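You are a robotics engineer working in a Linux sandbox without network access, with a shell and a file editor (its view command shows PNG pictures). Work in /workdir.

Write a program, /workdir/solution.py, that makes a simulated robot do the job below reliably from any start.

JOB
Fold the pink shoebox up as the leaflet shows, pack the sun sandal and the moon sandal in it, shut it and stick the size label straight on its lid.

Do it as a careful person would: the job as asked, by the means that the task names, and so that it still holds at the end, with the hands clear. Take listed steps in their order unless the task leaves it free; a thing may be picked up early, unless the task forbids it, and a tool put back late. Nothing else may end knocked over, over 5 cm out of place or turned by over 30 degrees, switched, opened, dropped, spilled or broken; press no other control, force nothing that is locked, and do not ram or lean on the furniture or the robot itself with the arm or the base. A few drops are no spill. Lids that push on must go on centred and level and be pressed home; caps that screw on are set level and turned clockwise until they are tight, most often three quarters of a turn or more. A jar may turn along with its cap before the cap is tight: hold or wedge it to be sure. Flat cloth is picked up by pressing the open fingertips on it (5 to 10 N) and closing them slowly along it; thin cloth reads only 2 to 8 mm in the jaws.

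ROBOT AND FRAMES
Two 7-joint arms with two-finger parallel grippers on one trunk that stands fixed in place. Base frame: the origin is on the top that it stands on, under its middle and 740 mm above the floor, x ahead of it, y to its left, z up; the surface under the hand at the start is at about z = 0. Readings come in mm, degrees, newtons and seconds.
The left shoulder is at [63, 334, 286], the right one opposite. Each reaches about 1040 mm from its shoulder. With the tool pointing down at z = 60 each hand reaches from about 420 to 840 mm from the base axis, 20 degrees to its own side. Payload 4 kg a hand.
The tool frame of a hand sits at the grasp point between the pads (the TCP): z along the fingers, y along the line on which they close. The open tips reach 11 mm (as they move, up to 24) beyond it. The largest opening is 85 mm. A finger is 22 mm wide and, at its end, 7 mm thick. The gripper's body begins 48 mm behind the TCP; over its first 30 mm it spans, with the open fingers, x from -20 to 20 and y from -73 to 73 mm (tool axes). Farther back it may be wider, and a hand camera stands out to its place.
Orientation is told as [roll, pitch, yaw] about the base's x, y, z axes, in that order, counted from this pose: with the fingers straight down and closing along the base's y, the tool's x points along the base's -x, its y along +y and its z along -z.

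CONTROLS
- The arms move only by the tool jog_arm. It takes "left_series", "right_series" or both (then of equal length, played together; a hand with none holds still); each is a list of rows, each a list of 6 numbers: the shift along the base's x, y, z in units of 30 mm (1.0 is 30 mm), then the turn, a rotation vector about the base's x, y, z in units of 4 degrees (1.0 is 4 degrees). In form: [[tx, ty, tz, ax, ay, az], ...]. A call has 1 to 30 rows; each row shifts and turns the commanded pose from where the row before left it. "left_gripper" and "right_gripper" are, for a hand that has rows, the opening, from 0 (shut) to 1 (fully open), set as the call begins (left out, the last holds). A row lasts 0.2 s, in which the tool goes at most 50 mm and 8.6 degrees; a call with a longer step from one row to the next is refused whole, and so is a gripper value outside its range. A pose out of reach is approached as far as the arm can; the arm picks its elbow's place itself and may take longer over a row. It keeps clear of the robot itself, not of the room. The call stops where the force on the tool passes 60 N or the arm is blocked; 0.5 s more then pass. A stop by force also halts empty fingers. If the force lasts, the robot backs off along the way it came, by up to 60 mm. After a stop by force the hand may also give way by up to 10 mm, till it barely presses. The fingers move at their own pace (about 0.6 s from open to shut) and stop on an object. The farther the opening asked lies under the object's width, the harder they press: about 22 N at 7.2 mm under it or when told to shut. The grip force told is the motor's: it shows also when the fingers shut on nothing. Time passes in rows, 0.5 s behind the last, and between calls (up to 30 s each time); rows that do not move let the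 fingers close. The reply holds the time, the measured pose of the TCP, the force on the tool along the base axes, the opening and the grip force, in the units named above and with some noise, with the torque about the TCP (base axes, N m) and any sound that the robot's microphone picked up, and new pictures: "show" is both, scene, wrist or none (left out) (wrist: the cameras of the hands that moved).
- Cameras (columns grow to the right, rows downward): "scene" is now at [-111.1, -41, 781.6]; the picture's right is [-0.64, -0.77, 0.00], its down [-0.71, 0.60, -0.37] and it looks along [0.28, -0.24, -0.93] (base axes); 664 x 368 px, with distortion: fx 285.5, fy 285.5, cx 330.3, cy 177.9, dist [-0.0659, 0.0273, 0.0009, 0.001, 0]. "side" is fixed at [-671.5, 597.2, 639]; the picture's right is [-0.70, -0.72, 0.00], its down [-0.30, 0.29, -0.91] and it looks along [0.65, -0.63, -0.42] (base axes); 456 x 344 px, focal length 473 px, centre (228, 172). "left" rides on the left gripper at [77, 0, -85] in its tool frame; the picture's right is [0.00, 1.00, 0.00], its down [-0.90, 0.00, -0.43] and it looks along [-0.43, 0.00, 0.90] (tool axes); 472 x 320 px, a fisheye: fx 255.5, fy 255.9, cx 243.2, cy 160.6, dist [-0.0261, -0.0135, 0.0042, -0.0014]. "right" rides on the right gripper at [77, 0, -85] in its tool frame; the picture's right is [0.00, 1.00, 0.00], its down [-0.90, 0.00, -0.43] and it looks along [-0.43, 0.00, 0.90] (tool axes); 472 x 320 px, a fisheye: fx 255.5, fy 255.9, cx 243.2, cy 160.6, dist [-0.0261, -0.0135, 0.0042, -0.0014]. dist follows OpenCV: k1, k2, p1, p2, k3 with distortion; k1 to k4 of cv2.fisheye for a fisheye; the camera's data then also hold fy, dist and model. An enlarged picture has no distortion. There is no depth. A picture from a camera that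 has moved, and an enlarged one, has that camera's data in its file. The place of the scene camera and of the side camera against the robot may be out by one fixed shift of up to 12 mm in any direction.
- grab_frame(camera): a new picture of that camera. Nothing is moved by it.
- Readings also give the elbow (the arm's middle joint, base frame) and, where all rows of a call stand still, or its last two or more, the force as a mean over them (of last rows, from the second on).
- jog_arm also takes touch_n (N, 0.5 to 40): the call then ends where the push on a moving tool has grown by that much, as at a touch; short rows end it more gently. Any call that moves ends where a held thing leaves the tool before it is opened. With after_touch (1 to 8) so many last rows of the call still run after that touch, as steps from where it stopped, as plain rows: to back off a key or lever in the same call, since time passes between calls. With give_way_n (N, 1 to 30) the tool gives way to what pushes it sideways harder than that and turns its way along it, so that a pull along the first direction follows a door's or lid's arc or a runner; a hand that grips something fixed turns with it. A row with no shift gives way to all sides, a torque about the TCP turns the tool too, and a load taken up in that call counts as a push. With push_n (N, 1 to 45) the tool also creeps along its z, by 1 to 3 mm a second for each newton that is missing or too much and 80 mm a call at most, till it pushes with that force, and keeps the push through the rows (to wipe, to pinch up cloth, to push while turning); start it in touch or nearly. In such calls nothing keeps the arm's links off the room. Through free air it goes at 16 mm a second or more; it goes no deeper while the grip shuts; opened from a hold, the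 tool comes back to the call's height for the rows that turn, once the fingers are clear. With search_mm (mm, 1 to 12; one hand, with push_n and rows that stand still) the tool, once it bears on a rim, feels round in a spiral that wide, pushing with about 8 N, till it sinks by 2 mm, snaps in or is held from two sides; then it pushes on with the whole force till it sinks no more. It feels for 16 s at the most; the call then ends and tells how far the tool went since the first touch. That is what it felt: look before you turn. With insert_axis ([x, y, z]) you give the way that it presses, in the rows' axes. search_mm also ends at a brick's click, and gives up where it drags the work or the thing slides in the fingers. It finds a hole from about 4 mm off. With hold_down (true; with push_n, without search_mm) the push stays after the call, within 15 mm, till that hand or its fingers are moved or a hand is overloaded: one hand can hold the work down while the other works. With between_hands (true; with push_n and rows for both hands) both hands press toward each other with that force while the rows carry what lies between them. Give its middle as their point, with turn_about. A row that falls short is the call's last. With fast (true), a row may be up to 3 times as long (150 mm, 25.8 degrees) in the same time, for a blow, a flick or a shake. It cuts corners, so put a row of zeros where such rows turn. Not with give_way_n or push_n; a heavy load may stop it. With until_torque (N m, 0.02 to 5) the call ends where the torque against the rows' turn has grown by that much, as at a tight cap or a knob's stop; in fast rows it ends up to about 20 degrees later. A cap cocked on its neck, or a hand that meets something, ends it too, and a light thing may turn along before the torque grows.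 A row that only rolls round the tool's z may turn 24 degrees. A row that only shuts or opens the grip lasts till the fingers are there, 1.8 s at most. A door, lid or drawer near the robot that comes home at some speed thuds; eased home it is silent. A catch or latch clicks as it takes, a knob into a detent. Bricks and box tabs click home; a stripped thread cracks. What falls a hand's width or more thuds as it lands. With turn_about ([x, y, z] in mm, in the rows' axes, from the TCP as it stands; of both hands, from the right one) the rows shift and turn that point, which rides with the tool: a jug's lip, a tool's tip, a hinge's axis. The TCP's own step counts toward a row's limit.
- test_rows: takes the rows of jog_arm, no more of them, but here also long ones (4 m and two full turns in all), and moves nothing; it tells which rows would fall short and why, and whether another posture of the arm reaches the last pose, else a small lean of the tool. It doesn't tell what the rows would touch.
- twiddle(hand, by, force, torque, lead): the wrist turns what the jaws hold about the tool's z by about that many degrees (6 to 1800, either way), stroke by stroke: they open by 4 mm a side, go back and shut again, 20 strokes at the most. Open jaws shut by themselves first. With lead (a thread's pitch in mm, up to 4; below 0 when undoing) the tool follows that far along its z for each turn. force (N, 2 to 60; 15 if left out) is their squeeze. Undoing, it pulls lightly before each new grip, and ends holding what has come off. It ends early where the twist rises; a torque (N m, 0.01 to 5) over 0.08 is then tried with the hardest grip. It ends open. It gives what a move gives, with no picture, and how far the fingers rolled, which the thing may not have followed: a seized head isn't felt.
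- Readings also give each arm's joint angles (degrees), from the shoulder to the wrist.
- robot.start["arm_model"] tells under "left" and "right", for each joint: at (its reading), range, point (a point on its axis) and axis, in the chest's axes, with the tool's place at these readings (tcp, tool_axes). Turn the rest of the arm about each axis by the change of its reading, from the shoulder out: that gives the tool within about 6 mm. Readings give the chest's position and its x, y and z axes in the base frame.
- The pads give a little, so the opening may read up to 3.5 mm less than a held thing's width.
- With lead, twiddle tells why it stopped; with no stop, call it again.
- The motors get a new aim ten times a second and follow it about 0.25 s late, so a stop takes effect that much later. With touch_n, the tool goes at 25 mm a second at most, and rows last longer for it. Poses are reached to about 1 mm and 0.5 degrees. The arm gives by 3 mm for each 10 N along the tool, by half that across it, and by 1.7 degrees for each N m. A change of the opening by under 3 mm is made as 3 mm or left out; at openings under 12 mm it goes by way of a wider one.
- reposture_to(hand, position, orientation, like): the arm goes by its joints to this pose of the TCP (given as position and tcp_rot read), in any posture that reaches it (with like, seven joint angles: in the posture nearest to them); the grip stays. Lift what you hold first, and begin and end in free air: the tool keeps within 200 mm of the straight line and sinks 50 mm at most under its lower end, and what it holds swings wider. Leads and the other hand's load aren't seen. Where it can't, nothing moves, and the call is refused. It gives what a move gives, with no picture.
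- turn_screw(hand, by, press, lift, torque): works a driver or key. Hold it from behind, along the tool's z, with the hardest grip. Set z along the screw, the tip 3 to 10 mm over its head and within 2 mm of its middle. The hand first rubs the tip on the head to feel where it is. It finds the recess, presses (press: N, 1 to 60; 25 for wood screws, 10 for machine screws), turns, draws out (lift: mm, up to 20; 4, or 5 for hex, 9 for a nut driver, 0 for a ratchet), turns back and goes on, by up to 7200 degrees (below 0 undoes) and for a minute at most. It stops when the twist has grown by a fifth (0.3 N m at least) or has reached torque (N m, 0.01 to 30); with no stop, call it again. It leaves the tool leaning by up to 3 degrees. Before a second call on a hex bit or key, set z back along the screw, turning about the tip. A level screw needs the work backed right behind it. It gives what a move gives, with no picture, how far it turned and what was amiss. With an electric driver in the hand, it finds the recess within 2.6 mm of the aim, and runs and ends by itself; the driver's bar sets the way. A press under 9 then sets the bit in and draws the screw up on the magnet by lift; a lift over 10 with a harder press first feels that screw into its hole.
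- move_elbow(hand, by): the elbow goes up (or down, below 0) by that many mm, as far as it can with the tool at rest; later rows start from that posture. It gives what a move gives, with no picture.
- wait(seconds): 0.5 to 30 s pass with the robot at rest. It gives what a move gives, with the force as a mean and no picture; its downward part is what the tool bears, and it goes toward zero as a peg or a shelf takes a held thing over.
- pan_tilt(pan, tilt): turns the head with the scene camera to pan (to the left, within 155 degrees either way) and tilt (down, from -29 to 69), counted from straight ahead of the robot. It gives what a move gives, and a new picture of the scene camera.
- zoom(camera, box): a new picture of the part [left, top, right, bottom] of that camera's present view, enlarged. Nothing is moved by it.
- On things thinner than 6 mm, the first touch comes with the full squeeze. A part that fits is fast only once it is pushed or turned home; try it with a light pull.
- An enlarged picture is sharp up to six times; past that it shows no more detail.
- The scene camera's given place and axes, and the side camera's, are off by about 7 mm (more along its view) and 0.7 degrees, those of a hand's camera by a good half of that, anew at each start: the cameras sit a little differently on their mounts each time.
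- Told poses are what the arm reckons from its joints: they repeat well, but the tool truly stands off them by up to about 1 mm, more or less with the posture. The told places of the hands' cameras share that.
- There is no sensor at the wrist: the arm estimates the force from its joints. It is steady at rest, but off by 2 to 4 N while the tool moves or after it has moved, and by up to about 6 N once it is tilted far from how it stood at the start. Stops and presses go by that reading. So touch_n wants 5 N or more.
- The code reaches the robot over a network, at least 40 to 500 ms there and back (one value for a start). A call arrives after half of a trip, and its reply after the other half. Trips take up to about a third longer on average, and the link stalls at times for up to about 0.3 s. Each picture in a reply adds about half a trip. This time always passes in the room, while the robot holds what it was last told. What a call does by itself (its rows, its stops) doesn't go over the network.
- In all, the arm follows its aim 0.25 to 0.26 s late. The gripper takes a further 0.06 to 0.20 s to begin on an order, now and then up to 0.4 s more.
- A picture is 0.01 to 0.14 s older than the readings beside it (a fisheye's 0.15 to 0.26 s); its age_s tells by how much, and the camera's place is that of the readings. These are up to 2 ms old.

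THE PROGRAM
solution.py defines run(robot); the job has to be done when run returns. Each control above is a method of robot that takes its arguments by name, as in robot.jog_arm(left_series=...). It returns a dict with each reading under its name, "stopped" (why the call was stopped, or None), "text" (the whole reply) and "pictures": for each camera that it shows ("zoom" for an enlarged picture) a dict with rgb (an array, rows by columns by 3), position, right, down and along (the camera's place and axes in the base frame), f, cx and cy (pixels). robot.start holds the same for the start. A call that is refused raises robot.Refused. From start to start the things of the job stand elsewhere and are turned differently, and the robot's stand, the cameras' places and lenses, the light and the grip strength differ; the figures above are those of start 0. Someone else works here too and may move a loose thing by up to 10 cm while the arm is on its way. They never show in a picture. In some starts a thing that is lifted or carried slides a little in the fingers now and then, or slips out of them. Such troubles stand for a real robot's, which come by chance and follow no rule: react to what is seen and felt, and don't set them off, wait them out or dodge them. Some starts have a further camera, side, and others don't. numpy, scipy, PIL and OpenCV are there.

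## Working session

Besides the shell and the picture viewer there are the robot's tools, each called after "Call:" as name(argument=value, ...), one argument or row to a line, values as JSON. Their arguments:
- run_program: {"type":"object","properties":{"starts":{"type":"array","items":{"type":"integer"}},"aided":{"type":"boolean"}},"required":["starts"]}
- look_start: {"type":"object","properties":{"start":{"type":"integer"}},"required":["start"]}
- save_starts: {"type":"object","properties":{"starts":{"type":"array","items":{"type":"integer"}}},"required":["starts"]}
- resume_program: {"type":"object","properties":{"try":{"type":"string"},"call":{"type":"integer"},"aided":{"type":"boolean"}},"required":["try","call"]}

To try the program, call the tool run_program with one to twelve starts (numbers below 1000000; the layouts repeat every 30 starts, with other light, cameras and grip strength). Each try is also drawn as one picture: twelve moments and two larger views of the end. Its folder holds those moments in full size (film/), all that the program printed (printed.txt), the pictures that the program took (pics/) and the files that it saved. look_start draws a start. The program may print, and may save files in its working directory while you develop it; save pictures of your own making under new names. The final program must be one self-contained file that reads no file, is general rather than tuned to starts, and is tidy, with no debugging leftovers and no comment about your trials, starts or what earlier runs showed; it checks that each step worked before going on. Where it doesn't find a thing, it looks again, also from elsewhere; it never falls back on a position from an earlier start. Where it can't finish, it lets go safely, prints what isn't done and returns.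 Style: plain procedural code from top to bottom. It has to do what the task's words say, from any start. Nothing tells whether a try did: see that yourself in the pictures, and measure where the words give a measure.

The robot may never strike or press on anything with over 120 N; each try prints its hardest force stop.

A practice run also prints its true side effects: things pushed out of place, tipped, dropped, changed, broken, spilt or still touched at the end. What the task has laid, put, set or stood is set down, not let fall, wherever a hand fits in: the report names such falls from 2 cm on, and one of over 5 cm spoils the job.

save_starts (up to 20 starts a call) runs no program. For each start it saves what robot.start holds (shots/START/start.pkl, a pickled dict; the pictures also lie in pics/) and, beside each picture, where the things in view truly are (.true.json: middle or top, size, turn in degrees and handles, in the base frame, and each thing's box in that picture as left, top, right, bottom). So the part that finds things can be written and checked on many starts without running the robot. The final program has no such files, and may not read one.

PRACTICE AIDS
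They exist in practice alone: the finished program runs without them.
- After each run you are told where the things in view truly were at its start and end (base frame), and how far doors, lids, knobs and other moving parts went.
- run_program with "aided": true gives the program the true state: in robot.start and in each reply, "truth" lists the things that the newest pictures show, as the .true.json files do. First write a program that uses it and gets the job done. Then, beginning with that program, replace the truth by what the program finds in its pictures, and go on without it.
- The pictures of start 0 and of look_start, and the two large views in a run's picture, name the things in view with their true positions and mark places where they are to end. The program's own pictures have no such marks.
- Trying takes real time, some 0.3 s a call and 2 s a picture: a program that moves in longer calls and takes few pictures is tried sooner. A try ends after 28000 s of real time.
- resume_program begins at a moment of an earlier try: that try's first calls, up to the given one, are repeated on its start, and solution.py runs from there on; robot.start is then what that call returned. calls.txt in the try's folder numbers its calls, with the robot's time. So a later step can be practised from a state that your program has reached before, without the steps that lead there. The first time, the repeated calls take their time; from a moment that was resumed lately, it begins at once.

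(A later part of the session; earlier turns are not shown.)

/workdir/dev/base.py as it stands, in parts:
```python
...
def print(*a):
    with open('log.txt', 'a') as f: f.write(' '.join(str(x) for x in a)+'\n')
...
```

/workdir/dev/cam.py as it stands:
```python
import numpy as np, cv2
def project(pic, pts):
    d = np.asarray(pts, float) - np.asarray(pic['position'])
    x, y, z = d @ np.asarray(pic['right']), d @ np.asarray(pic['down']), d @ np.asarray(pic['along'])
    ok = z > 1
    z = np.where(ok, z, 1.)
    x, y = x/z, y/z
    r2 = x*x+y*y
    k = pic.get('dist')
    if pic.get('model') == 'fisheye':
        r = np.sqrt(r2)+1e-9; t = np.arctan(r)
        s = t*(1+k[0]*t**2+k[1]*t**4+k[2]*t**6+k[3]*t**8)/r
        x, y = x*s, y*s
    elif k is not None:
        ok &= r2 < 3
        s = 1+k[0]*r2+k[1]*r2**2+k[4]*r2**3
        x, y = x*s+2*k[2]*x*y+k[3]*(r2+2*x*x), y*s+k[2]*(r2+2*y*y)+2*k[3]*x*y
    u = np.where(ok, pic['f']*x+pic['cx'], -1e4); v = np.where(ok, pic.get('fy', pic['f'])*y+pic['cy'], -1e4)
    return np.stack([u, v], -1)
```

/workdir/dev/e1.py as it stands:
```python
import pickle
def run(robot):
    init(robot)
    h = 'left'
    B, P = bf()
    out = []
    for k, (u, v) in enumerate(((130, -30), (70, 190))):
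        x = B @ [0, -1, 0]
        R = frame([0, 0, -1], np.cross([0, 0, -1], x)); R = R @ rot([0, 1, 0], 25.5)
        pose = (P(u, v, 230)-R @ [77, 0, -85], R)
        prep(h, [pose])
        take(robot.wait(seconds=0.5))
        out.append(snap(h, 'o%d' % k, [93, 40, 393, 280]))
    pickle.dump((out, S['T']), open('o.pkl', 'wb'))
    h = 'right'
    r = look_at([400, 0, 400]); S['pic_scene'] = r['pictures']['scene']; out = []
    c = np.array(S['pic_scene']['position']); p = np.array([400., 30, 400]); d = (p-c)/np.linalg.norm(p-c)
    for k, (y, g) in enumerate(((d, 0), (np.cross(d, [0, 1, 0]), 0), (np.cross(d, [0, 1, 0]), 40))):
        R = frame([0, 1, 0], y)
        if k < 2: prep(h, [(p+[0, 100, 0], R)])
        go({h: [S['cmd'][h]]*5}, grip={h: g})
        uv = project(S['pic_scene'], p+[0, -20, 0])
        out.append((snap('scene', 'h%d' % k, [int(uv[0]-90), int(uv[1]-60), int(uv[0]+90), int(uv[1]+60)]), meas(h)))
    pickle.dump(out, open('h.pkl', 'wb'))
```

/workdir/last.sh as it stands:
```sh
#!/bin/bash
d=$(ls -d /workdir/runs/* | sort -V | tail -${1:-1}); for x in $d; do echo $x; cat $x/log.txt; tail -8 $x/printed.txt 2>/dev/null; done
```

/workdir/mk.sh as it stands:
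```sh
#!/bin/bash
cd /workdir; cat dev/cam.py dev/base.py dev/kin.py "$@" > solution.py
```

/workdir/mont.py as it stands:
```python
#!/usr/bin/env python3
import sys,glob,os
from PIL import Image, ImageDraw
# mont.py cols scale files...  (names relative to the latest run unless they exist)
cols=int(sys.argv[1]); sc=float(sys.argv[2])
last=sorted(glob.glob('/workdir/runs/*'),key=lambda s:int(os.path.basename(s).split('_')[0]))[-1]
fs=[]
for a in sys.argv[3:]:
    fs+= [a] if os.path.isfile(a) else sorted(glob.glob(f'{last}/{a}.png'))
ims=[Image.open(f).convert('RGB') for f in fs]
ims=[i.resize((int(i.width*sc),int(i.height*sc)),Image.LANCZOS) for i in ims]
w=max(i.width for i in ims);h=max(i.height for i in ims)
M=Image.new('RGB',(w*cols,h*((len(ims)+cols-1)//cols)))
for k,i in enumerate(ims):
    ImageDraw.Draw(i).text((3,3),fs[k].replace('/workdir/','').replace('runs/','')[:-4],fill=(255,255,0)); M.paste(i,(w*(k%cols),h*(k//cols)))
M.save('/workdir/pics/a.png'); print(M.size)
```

View /workdir/pics/a.png

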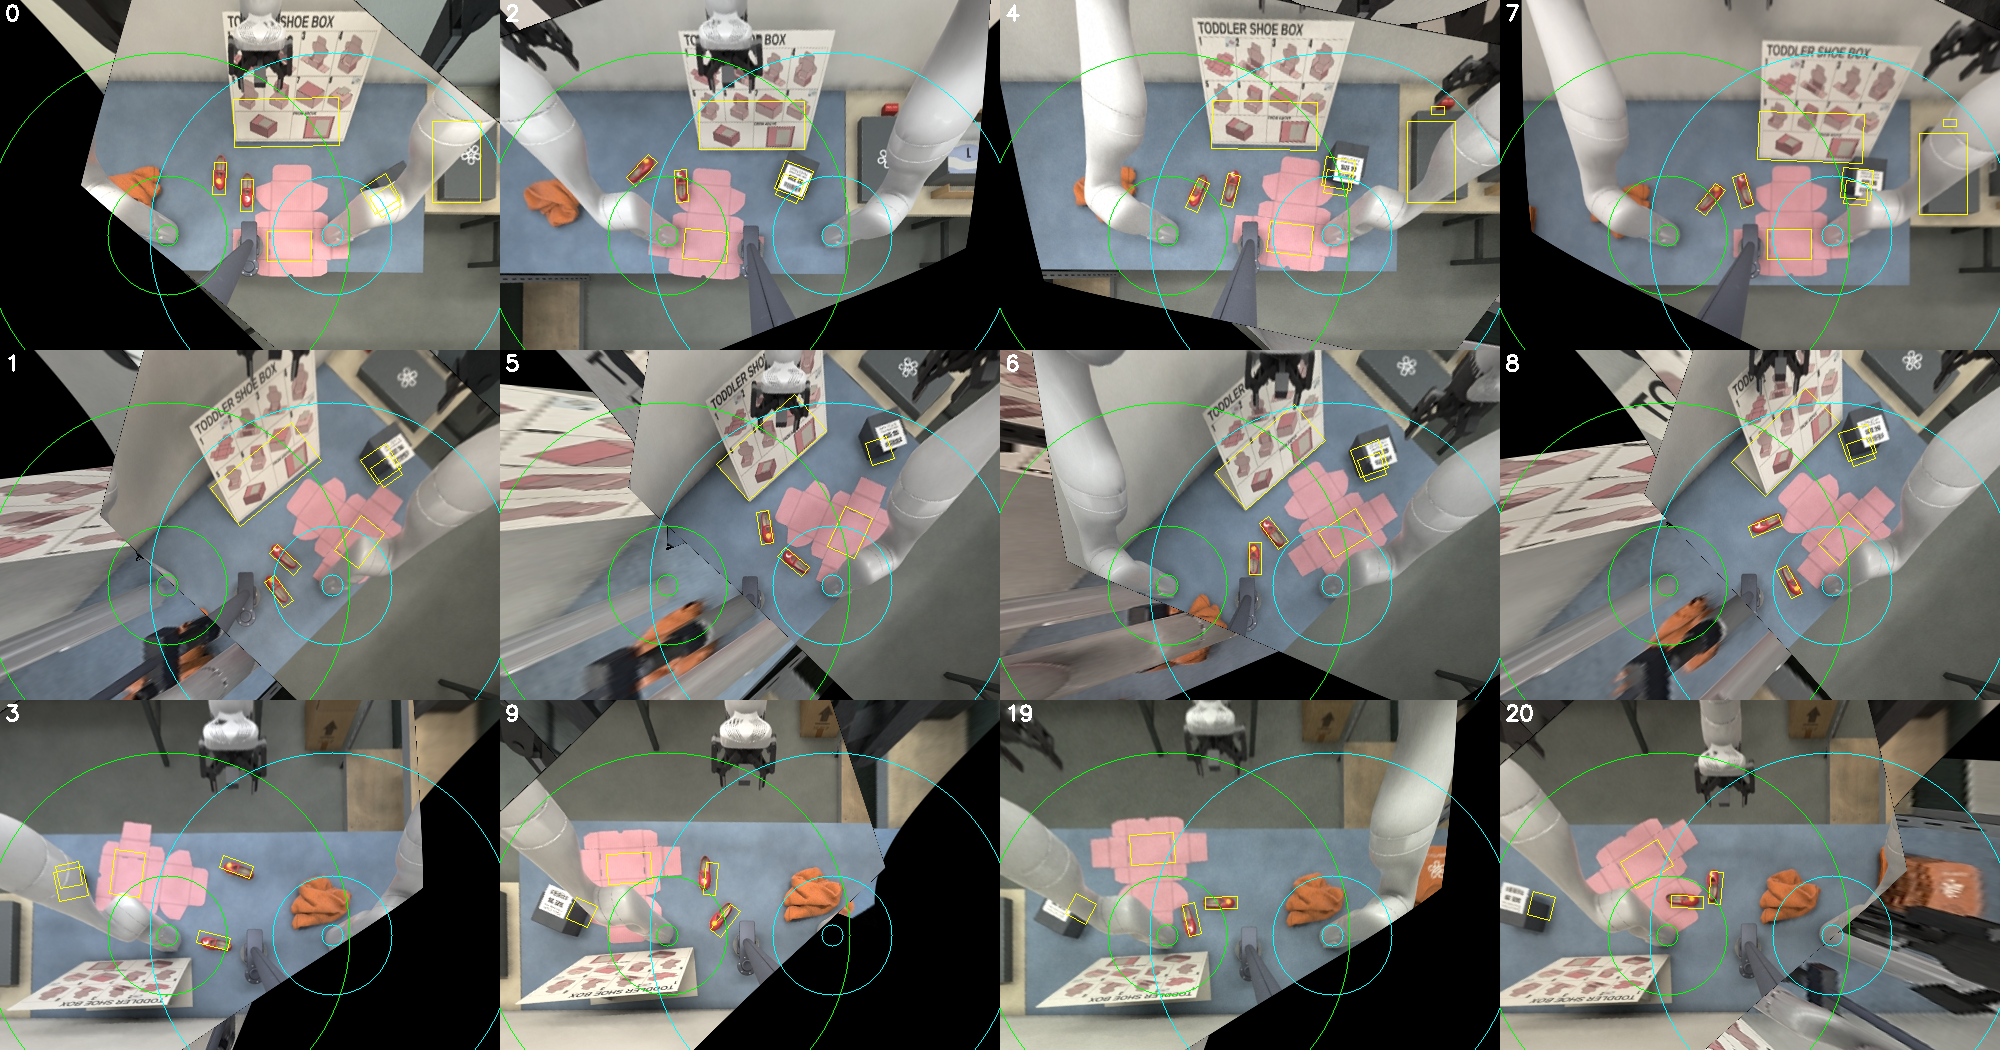

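```bash
cd /workdir; sed -i 's/((130, -30), (70, 190))/((-130, -30), (-70, 190))/; s/x = B @ \[0, -1, 0\]/x = B @ [1, 0, 0]/' dev/e1.py; ./mk.sh dev/e1.py
```

```text
(no output)
```

Call:
run_program(
  starts=[3],
  aided=true,
)

```text
start 3: the program ran to its end; ended at 47 s after 15 calls; force stops 0; side effects: none; picture: runs/020_start3/film.png
truly, at the start (base frame, mm): pink shoebox middle [306.0, 490.0, 1.0], turned 173.0 degrees; sun sandal middle [332.0, 55.0, 14.0], turned -19.0 degrees; pink shoebox inside top [305.0, 486.0, 2.0], turned 173.0 degrees; moon sandal middle [38.0, 145.0, 14.0], turned -13.0 degrees; size label middle [299.0, 723.0, 75.0], turned 101.0 degrees; label feeder middle [263.0, 716.0, 38.0], turned 101.0 degrees; pink shoebox right front ear middle [206.0, 596.0, 1.0], turned to -0.0 degrees (shut 90.0, open 0.0); pink shoebox right wall top middle [148.0, 510.0, 1.0], turned to 0.0 degrees (shut 90.0, open 0.0); pink shoebox right outer wall middle [185.0, 506.0, 1.0], turned to -0.0 degrees (shut 90.0, open 0.0); pink shoebox right inner wall middle [113.0, 515.0, 1.0], turned to 0.0 degrees (shut 90.0, open 0.0); pink shoebox front wall middle [318.0, 583.0, 1.0], turned to 0.0 degrees (shut 90.0, open 0.0); pink shoebox tuck flap middle [271.0, 216.0, 1.0], turned to -0.0 degrees (shut 90.0, open 0.0); pink shoebox left lid wing middle [387.0, 290.0, 1.0], turned to 0.0 degrees (shut 90.0, open 0.0); pink shoebox right back ear middle [182.0, 413.0, 1.0], turned to 0.0 degrees (shut 90.0, open 0.0); pink shoebox lid middle [282.0, 304.0, 1.0], turned to 0.0 degrees (shut 90.0, open 0.0); pink shoebox left front ear middle [430.0, 567.0, 1.0], turned to -0.0 degrees (shut 90.0, open 0.0)
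truly, at the end (base frame, mm): pink shoebox middle [306.0, 490.0, 1.0], turned 173.0 degrees; sun sandal middle [332.0, 55.0, 14.0], turned -19.0 degrees; pink shoebox inside top [305.0, 486.0, 2.0], turned 173.0 degrees; moon sandal middle [38.0, 145.0, 14.0], turned -13.0 degrees; size label middle [299.0, 723.0, 75.0], turned 101.0 degrees; pink shoebox left lid wing middle [387.0, 290.0, 1.0], turned to 0.0 degrees (shut 90.0, open 0.0); pink shoebox left back ear middle [406.0, 384.0, 1.0], turned to 0.0 degrees (shut 90.0, open 0.0); pink shoebox lid middle [282.0, 304.0, 1.0], turned to 0.0 degrees (shut 90.0, open 0.0); pink shoebox tuck flap middle [271.0, 216.0, 1.0], turned to -0.0 degrees (shut 90.0, open 0.0); pink shoebox back wall middle [294.0, 396.0, 1.0], turned to -0.0 degrees (shut 90.0, open 0.0); pink shoebox left outer wall middle [427.0, 474.0, 1.0], turned to -0.0 degrees (shut 90.0, open 0.0); pink shoebox left wall top middle [463.0, 469.0, 1.0], turned to 0.0 degrees (shut 90.0, open 0.0); pink shoebox left inner wall middle [499.0, 465.0, 1.0], turned to 0.0 degrees (shut 90.0, open 0.0); pink shoebox right lid wing middle [177.0, 317.0, 1.0], turned to 0.0 degrees (shut 90.0, open 0.0); pink shoebox right back ear middle [182.0, 413.0, 1.0], turned to 0.0 degrees (shut 90.0, open 0.0); pink shoebox left front ear middle [430.0, 567.0, 1.0], turned to -0.0 degrees (shut 90.0, open 0.0)
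truly, parts that move: pink shoebox right front ear turns from 90 (shut) to 0 (open) degrees: -0 at the start, -0 to -0 on the way, -0 at the end; pink shoebox right wall top turns from 90 (shut) to 0 (open) degrees: 0 at the start, 0 to 0 on the way, 0 at the end; pink shoebox right outer wall turns from 90 (shut) to 0 (open) degrees: -0 at the start, -0 to -0 on the way, -0 at the end; pink shoebox right inner wall turns from 90 (shut) to 0 (open) degrees: 0 at the start, 0 to 0 on the way, 0 at the end; pink shoebox front wall turns from 90 (shut) to 0 (open) degrees: 0 at the start, 0 to 0 on the way, 0 at the end; pink shoebox tuck flap turns from 90 (shut) to 0 (open) degrees: -0 at the start, -0 to -0 on the way, -0 at the end; pink shoebox left lid wing turns from 90 (shut) to 0 (open) degrees: 0 at the start, 0 to 0 on the way, 0 at the end; pink shoebox right back ear turns from 90 (shut) to 0 (open) degrees: 0 at the start, 0 to 0 on the way, 0 at the end
```

```bash
cd /workdir; ./last.sh | grep -v -e prep -e got; ./mont.py 3 1 'o?' 'h?'
```

```text
/workdir/runs/020_start3
(1992, 944)
```

```bash
cd /workdir; cat > /tmp/o.py <<'EOF'
import sys,pickle; sys.path.insert(0,'dev')
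from cam import *
from PIL import Image
out,T=pickle.load(open('runs/020_start3/o.pkl','rb'))
c=np.array([306.2,489.8,0]);a=np.radians(172.65);B=np.array([[np.cos(a),-np.sin(a),0],[np.sin(a),np.cos(a),0],[0,0,1]])
ims=[]
def grid(im,u0,v1,k,us,vs):
    for u in us: cv2.line(im,(int((u-u0)*k),0),(int((u-u0)*k),2000),(0,90,0),1); cv2.putText(im,str(u),(int((u-u0)*k)+2,12),0,0.4,(0,0,0),1)
    for v in vs: cv2.line(im,(0,int((v1-v)*k)),(2000,int((v1-v)*k)),(0,90,0),1); cv2.putText(im,str(v),(2,int((v1-v)*k)-2),0,0.4,(0,0,0),1)
for p,(u0,u1,v0,v1) in zip(out,((-240,-40,-140,70),(-160,10,105,315))):
    k=4;U,V=np.meshgrid(np.arange(u0,u1,1/k),np.arange(v1,v0,-1/k))
    G=c+np.stack([U,V,0*U+1.6],-1)@B.T
    uv=project(p,G).astype(np.float32); im=cv2.remap(p['rgb'],uv[...,0],uv[...,1],cv2.INTER_CUBIC)
    grid(im,u0,v1,k,range(-240,20,20),range(-140,320,20)); ims.append(im)
Image.fromarray(np.hstack(ims)).save('pics/b.png')
ims=[]
for i,(p,(t,R)) in enumerate(pickle.load(open('runs/020_start3/h.pkl','rb'))):
    k=2;U,V=np.meshgrid(np.arange(-100,140,1/k),np.arange(40,-340,-1/k))
    G=t+U[...,None]*R[:,min(i,1)]+V[...,None]*R[:,2]
    uv=project(p,G).astype(np.float32); im=cv2.remap(p['rgb'],uv[...,0],uv[...,1],cv2.INTER_CUBIC)
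    im=(255*(im/255)**0.55).astype(np.uint8)
    grid(im,-100,40,k,range(-100,140,20),range(-340,40,20)); ims.append(im)
Image.fromarray(np.hstack(ims)).save('pics/a.png')
EOF
python3 /tmp/o.py
```

```text
(no output)
```

View /workdir/pics/b.png

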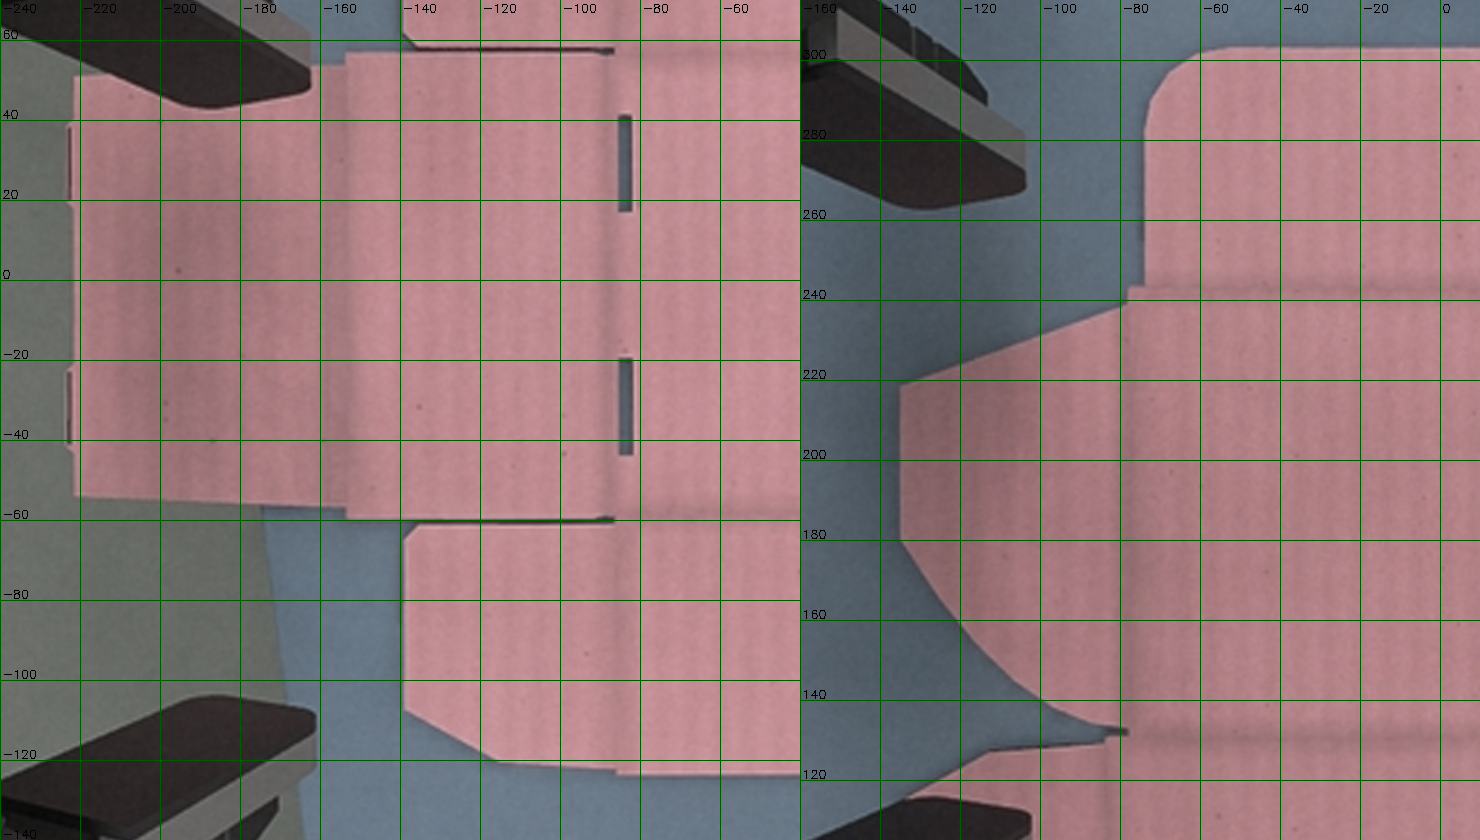

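View /workdir/pics/a.png

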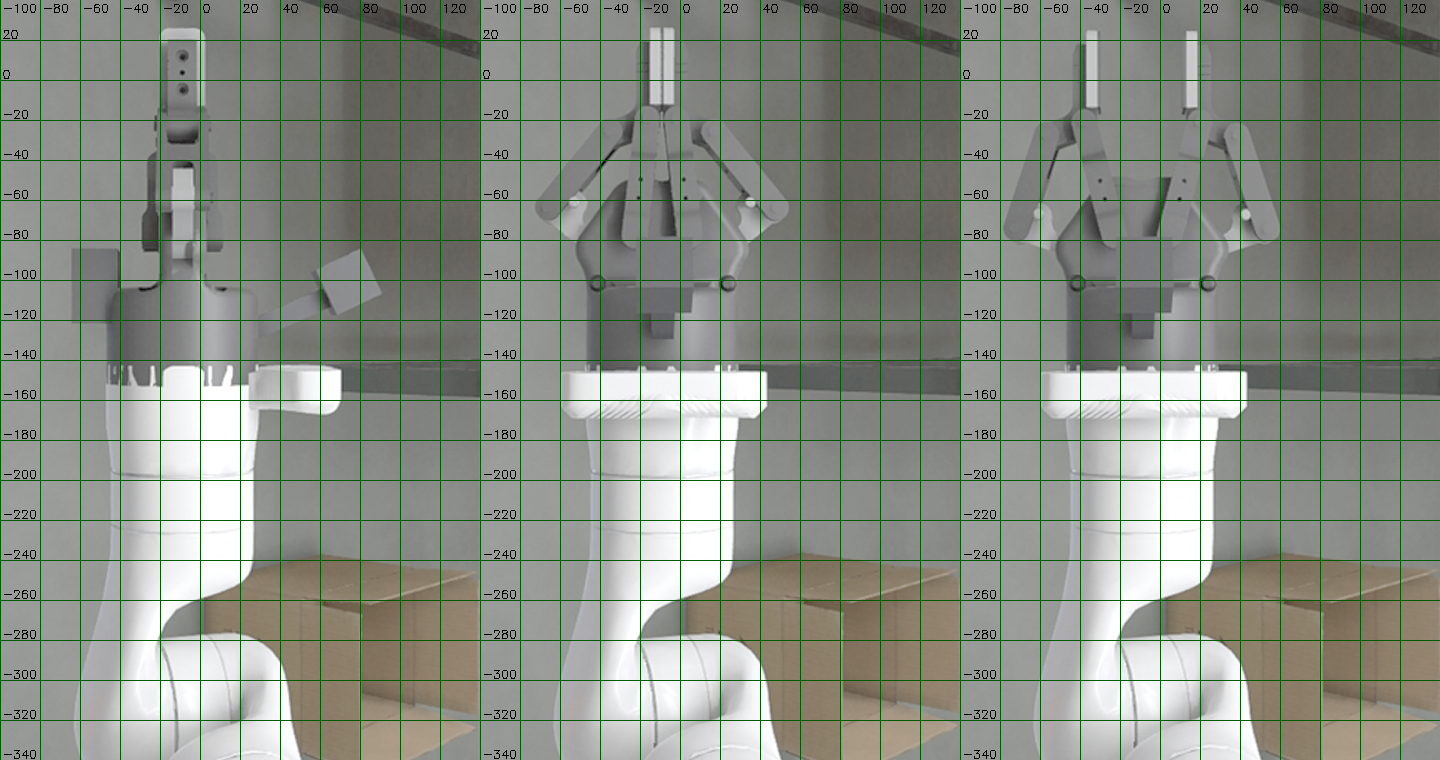

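```bash
cd /workdir
cat > /tmp/o.py <<'EOF'
import sys,pickle,json,glob; sys.path.insert(0,'dev')
from cam import *
from PIL import Image
ims=[];names={}
for s in range(30):
    d=pickle.load(open(f'shots/{s}/start.pkl','rb'))
    for f in glob.glob(f'shots/{s}/pics/*.true.json'):
        for t in json.load(open(f))['things']:
            if 'shoebox' not in t['name']: names[t['name']]=t.get('size')
    if s%5==0: print(s,d['chest position'],np.round(d['pictures']['scene']['position']),d['head pan, tilt'], str(d['arm_model']['left'])[:230])
    if s in (0,1,3,9):
        p=d['pictures']['side']; im=cv2.resize(p['rgb'],None,fx=1.6,fy=1.6)
        for z in range(0,900,100):
            uv=project(p,np.array([0,0,z]))*1.6; cv2.circle(im,tuple(uv.astype(int)),2,(255,0,0),-1)
        uv=project(p,np.array(d['pictures']['scene']['position']))*1.6; cv2.circle(im,tuple(uv.astype(int)),3,(0,255,0),-1)
        ims.append(im)
print(names)
Image.fromarray(np.vstack([np.hstack(ims[:2]),np.hstack(ims[2:])])).save('pics/a.png')
EOF
python3 /tmp/o.py
```

```text
0 [0.1, 0.0, 285.7] [-111.  -41.  782.] [-39.9, 68.4] {'at': [37.49, 26.78, -18.43, 80.43, 8.5, 74.16, 123.6], 'range': [[-175.0, 175.0], [-126.0, 126.0], [-175.0, 175.0], [2.0, 145.0], [-175.0, 175.0], [-117.0, 117.0], [-175.0, 175.0]], 'point': [[60.0, 330.0, -128.3], [63.3, 334.3,
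5 [-0.2, -0.1, 285.6] [-99. -58. 800.] [-43.2, 54.6] {'at': [47.46, 38.7, 0.79, 60.1, -0.49, 81.15, 133.23], 'range': [[-175.0, 175.0], [-126.0, 126.0], [-175.0, 175.0], [2.0, 145.0], [-175.0, 175.0], [-117.0, 117.0], [-175.0, 175.0]], 'point': [[60.0, 330.0, -128.3], [64.0, 333.6, 
10 [-0.1, -0.0, 285.9] [-84. -32. 798.] [-22.5, 55.9] {'at': [46.49, 26.48, -5.2, 79.94, 2.38, 73.69, 128.14], 'range': [[-175.0, 175.0], [-126.0, 126.0], [-175.0, 175.0], [2.0, 145.0], [-175.0, 175.0], [-117.0, 117.0], [-175.0, 175.0]], 'point': [[60.0, 330.0, -128.3], [63.9, 333.7,
15 [-0.1, -0.0, 285.9] [-86. -27. 794.] [-19.8, 58.6] {'at': [43.05, 27.99, -11.34, 81.35, 5.6, 71.2, 125.16], 'range': [[-175.0, 175.0], [-126.0, 126.0], [-175.0, 175.0], [2.0, 145.0], [-175.0, 175.0], [-117.0, 117.0], [-175.0, 175.0]], 'point': [[60.0, 330.0, -128.3], [63.7, 333.9,
20 [-0.1, -0.1, 285.9] [-108.   46.  786.] [41.4, 64.6] {'at': [-17.19, 26.28, 23.92, 81.28, -10.87, 74.74, -138.23], 'range': [[-175.0, 175.0], [-126.0, 126.0], [-175.0, 175.0], [2.0, 145.0], [-175.0, 175.0], [-117.0, 117.0], [-175.0, 175.0]], 'point': [[60.0, 330.0, -128.3], [58.4, 3
25 [0.1, 0.2, 285.9] [-95. -48. 796.] [-36.3, 56.9] {'at': [34.32, 43.31, -5.95, 44.49, 4.07, 92.36, 141.53], 'range': [[-175.0, 175.0], [-126.0, 126.0], [-175.0, 175.0], [2.0, 145.0], [-175.0, 175.0], [-117.0, 117.0], [-175.0, 175.0]], 'point': [[60.0, 330.0, -128.3], [63.0, 334.4
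{'sun sandal': [49.0, 128.0, 28.0], 'moon sandal': [49.0, 128.0, 28.0], 'size label': [92.0, 92.0, 0.0], 'leaflet': [420.0, 193.0, 265.0], 'label feeder': [120.0, 118.0, 75.0], 'sample box lid': [325.0, 193.0, 32.0], 'orange t-shirt': None, 'heel tip carton': [30.0, 52.0, 24.0]}
```

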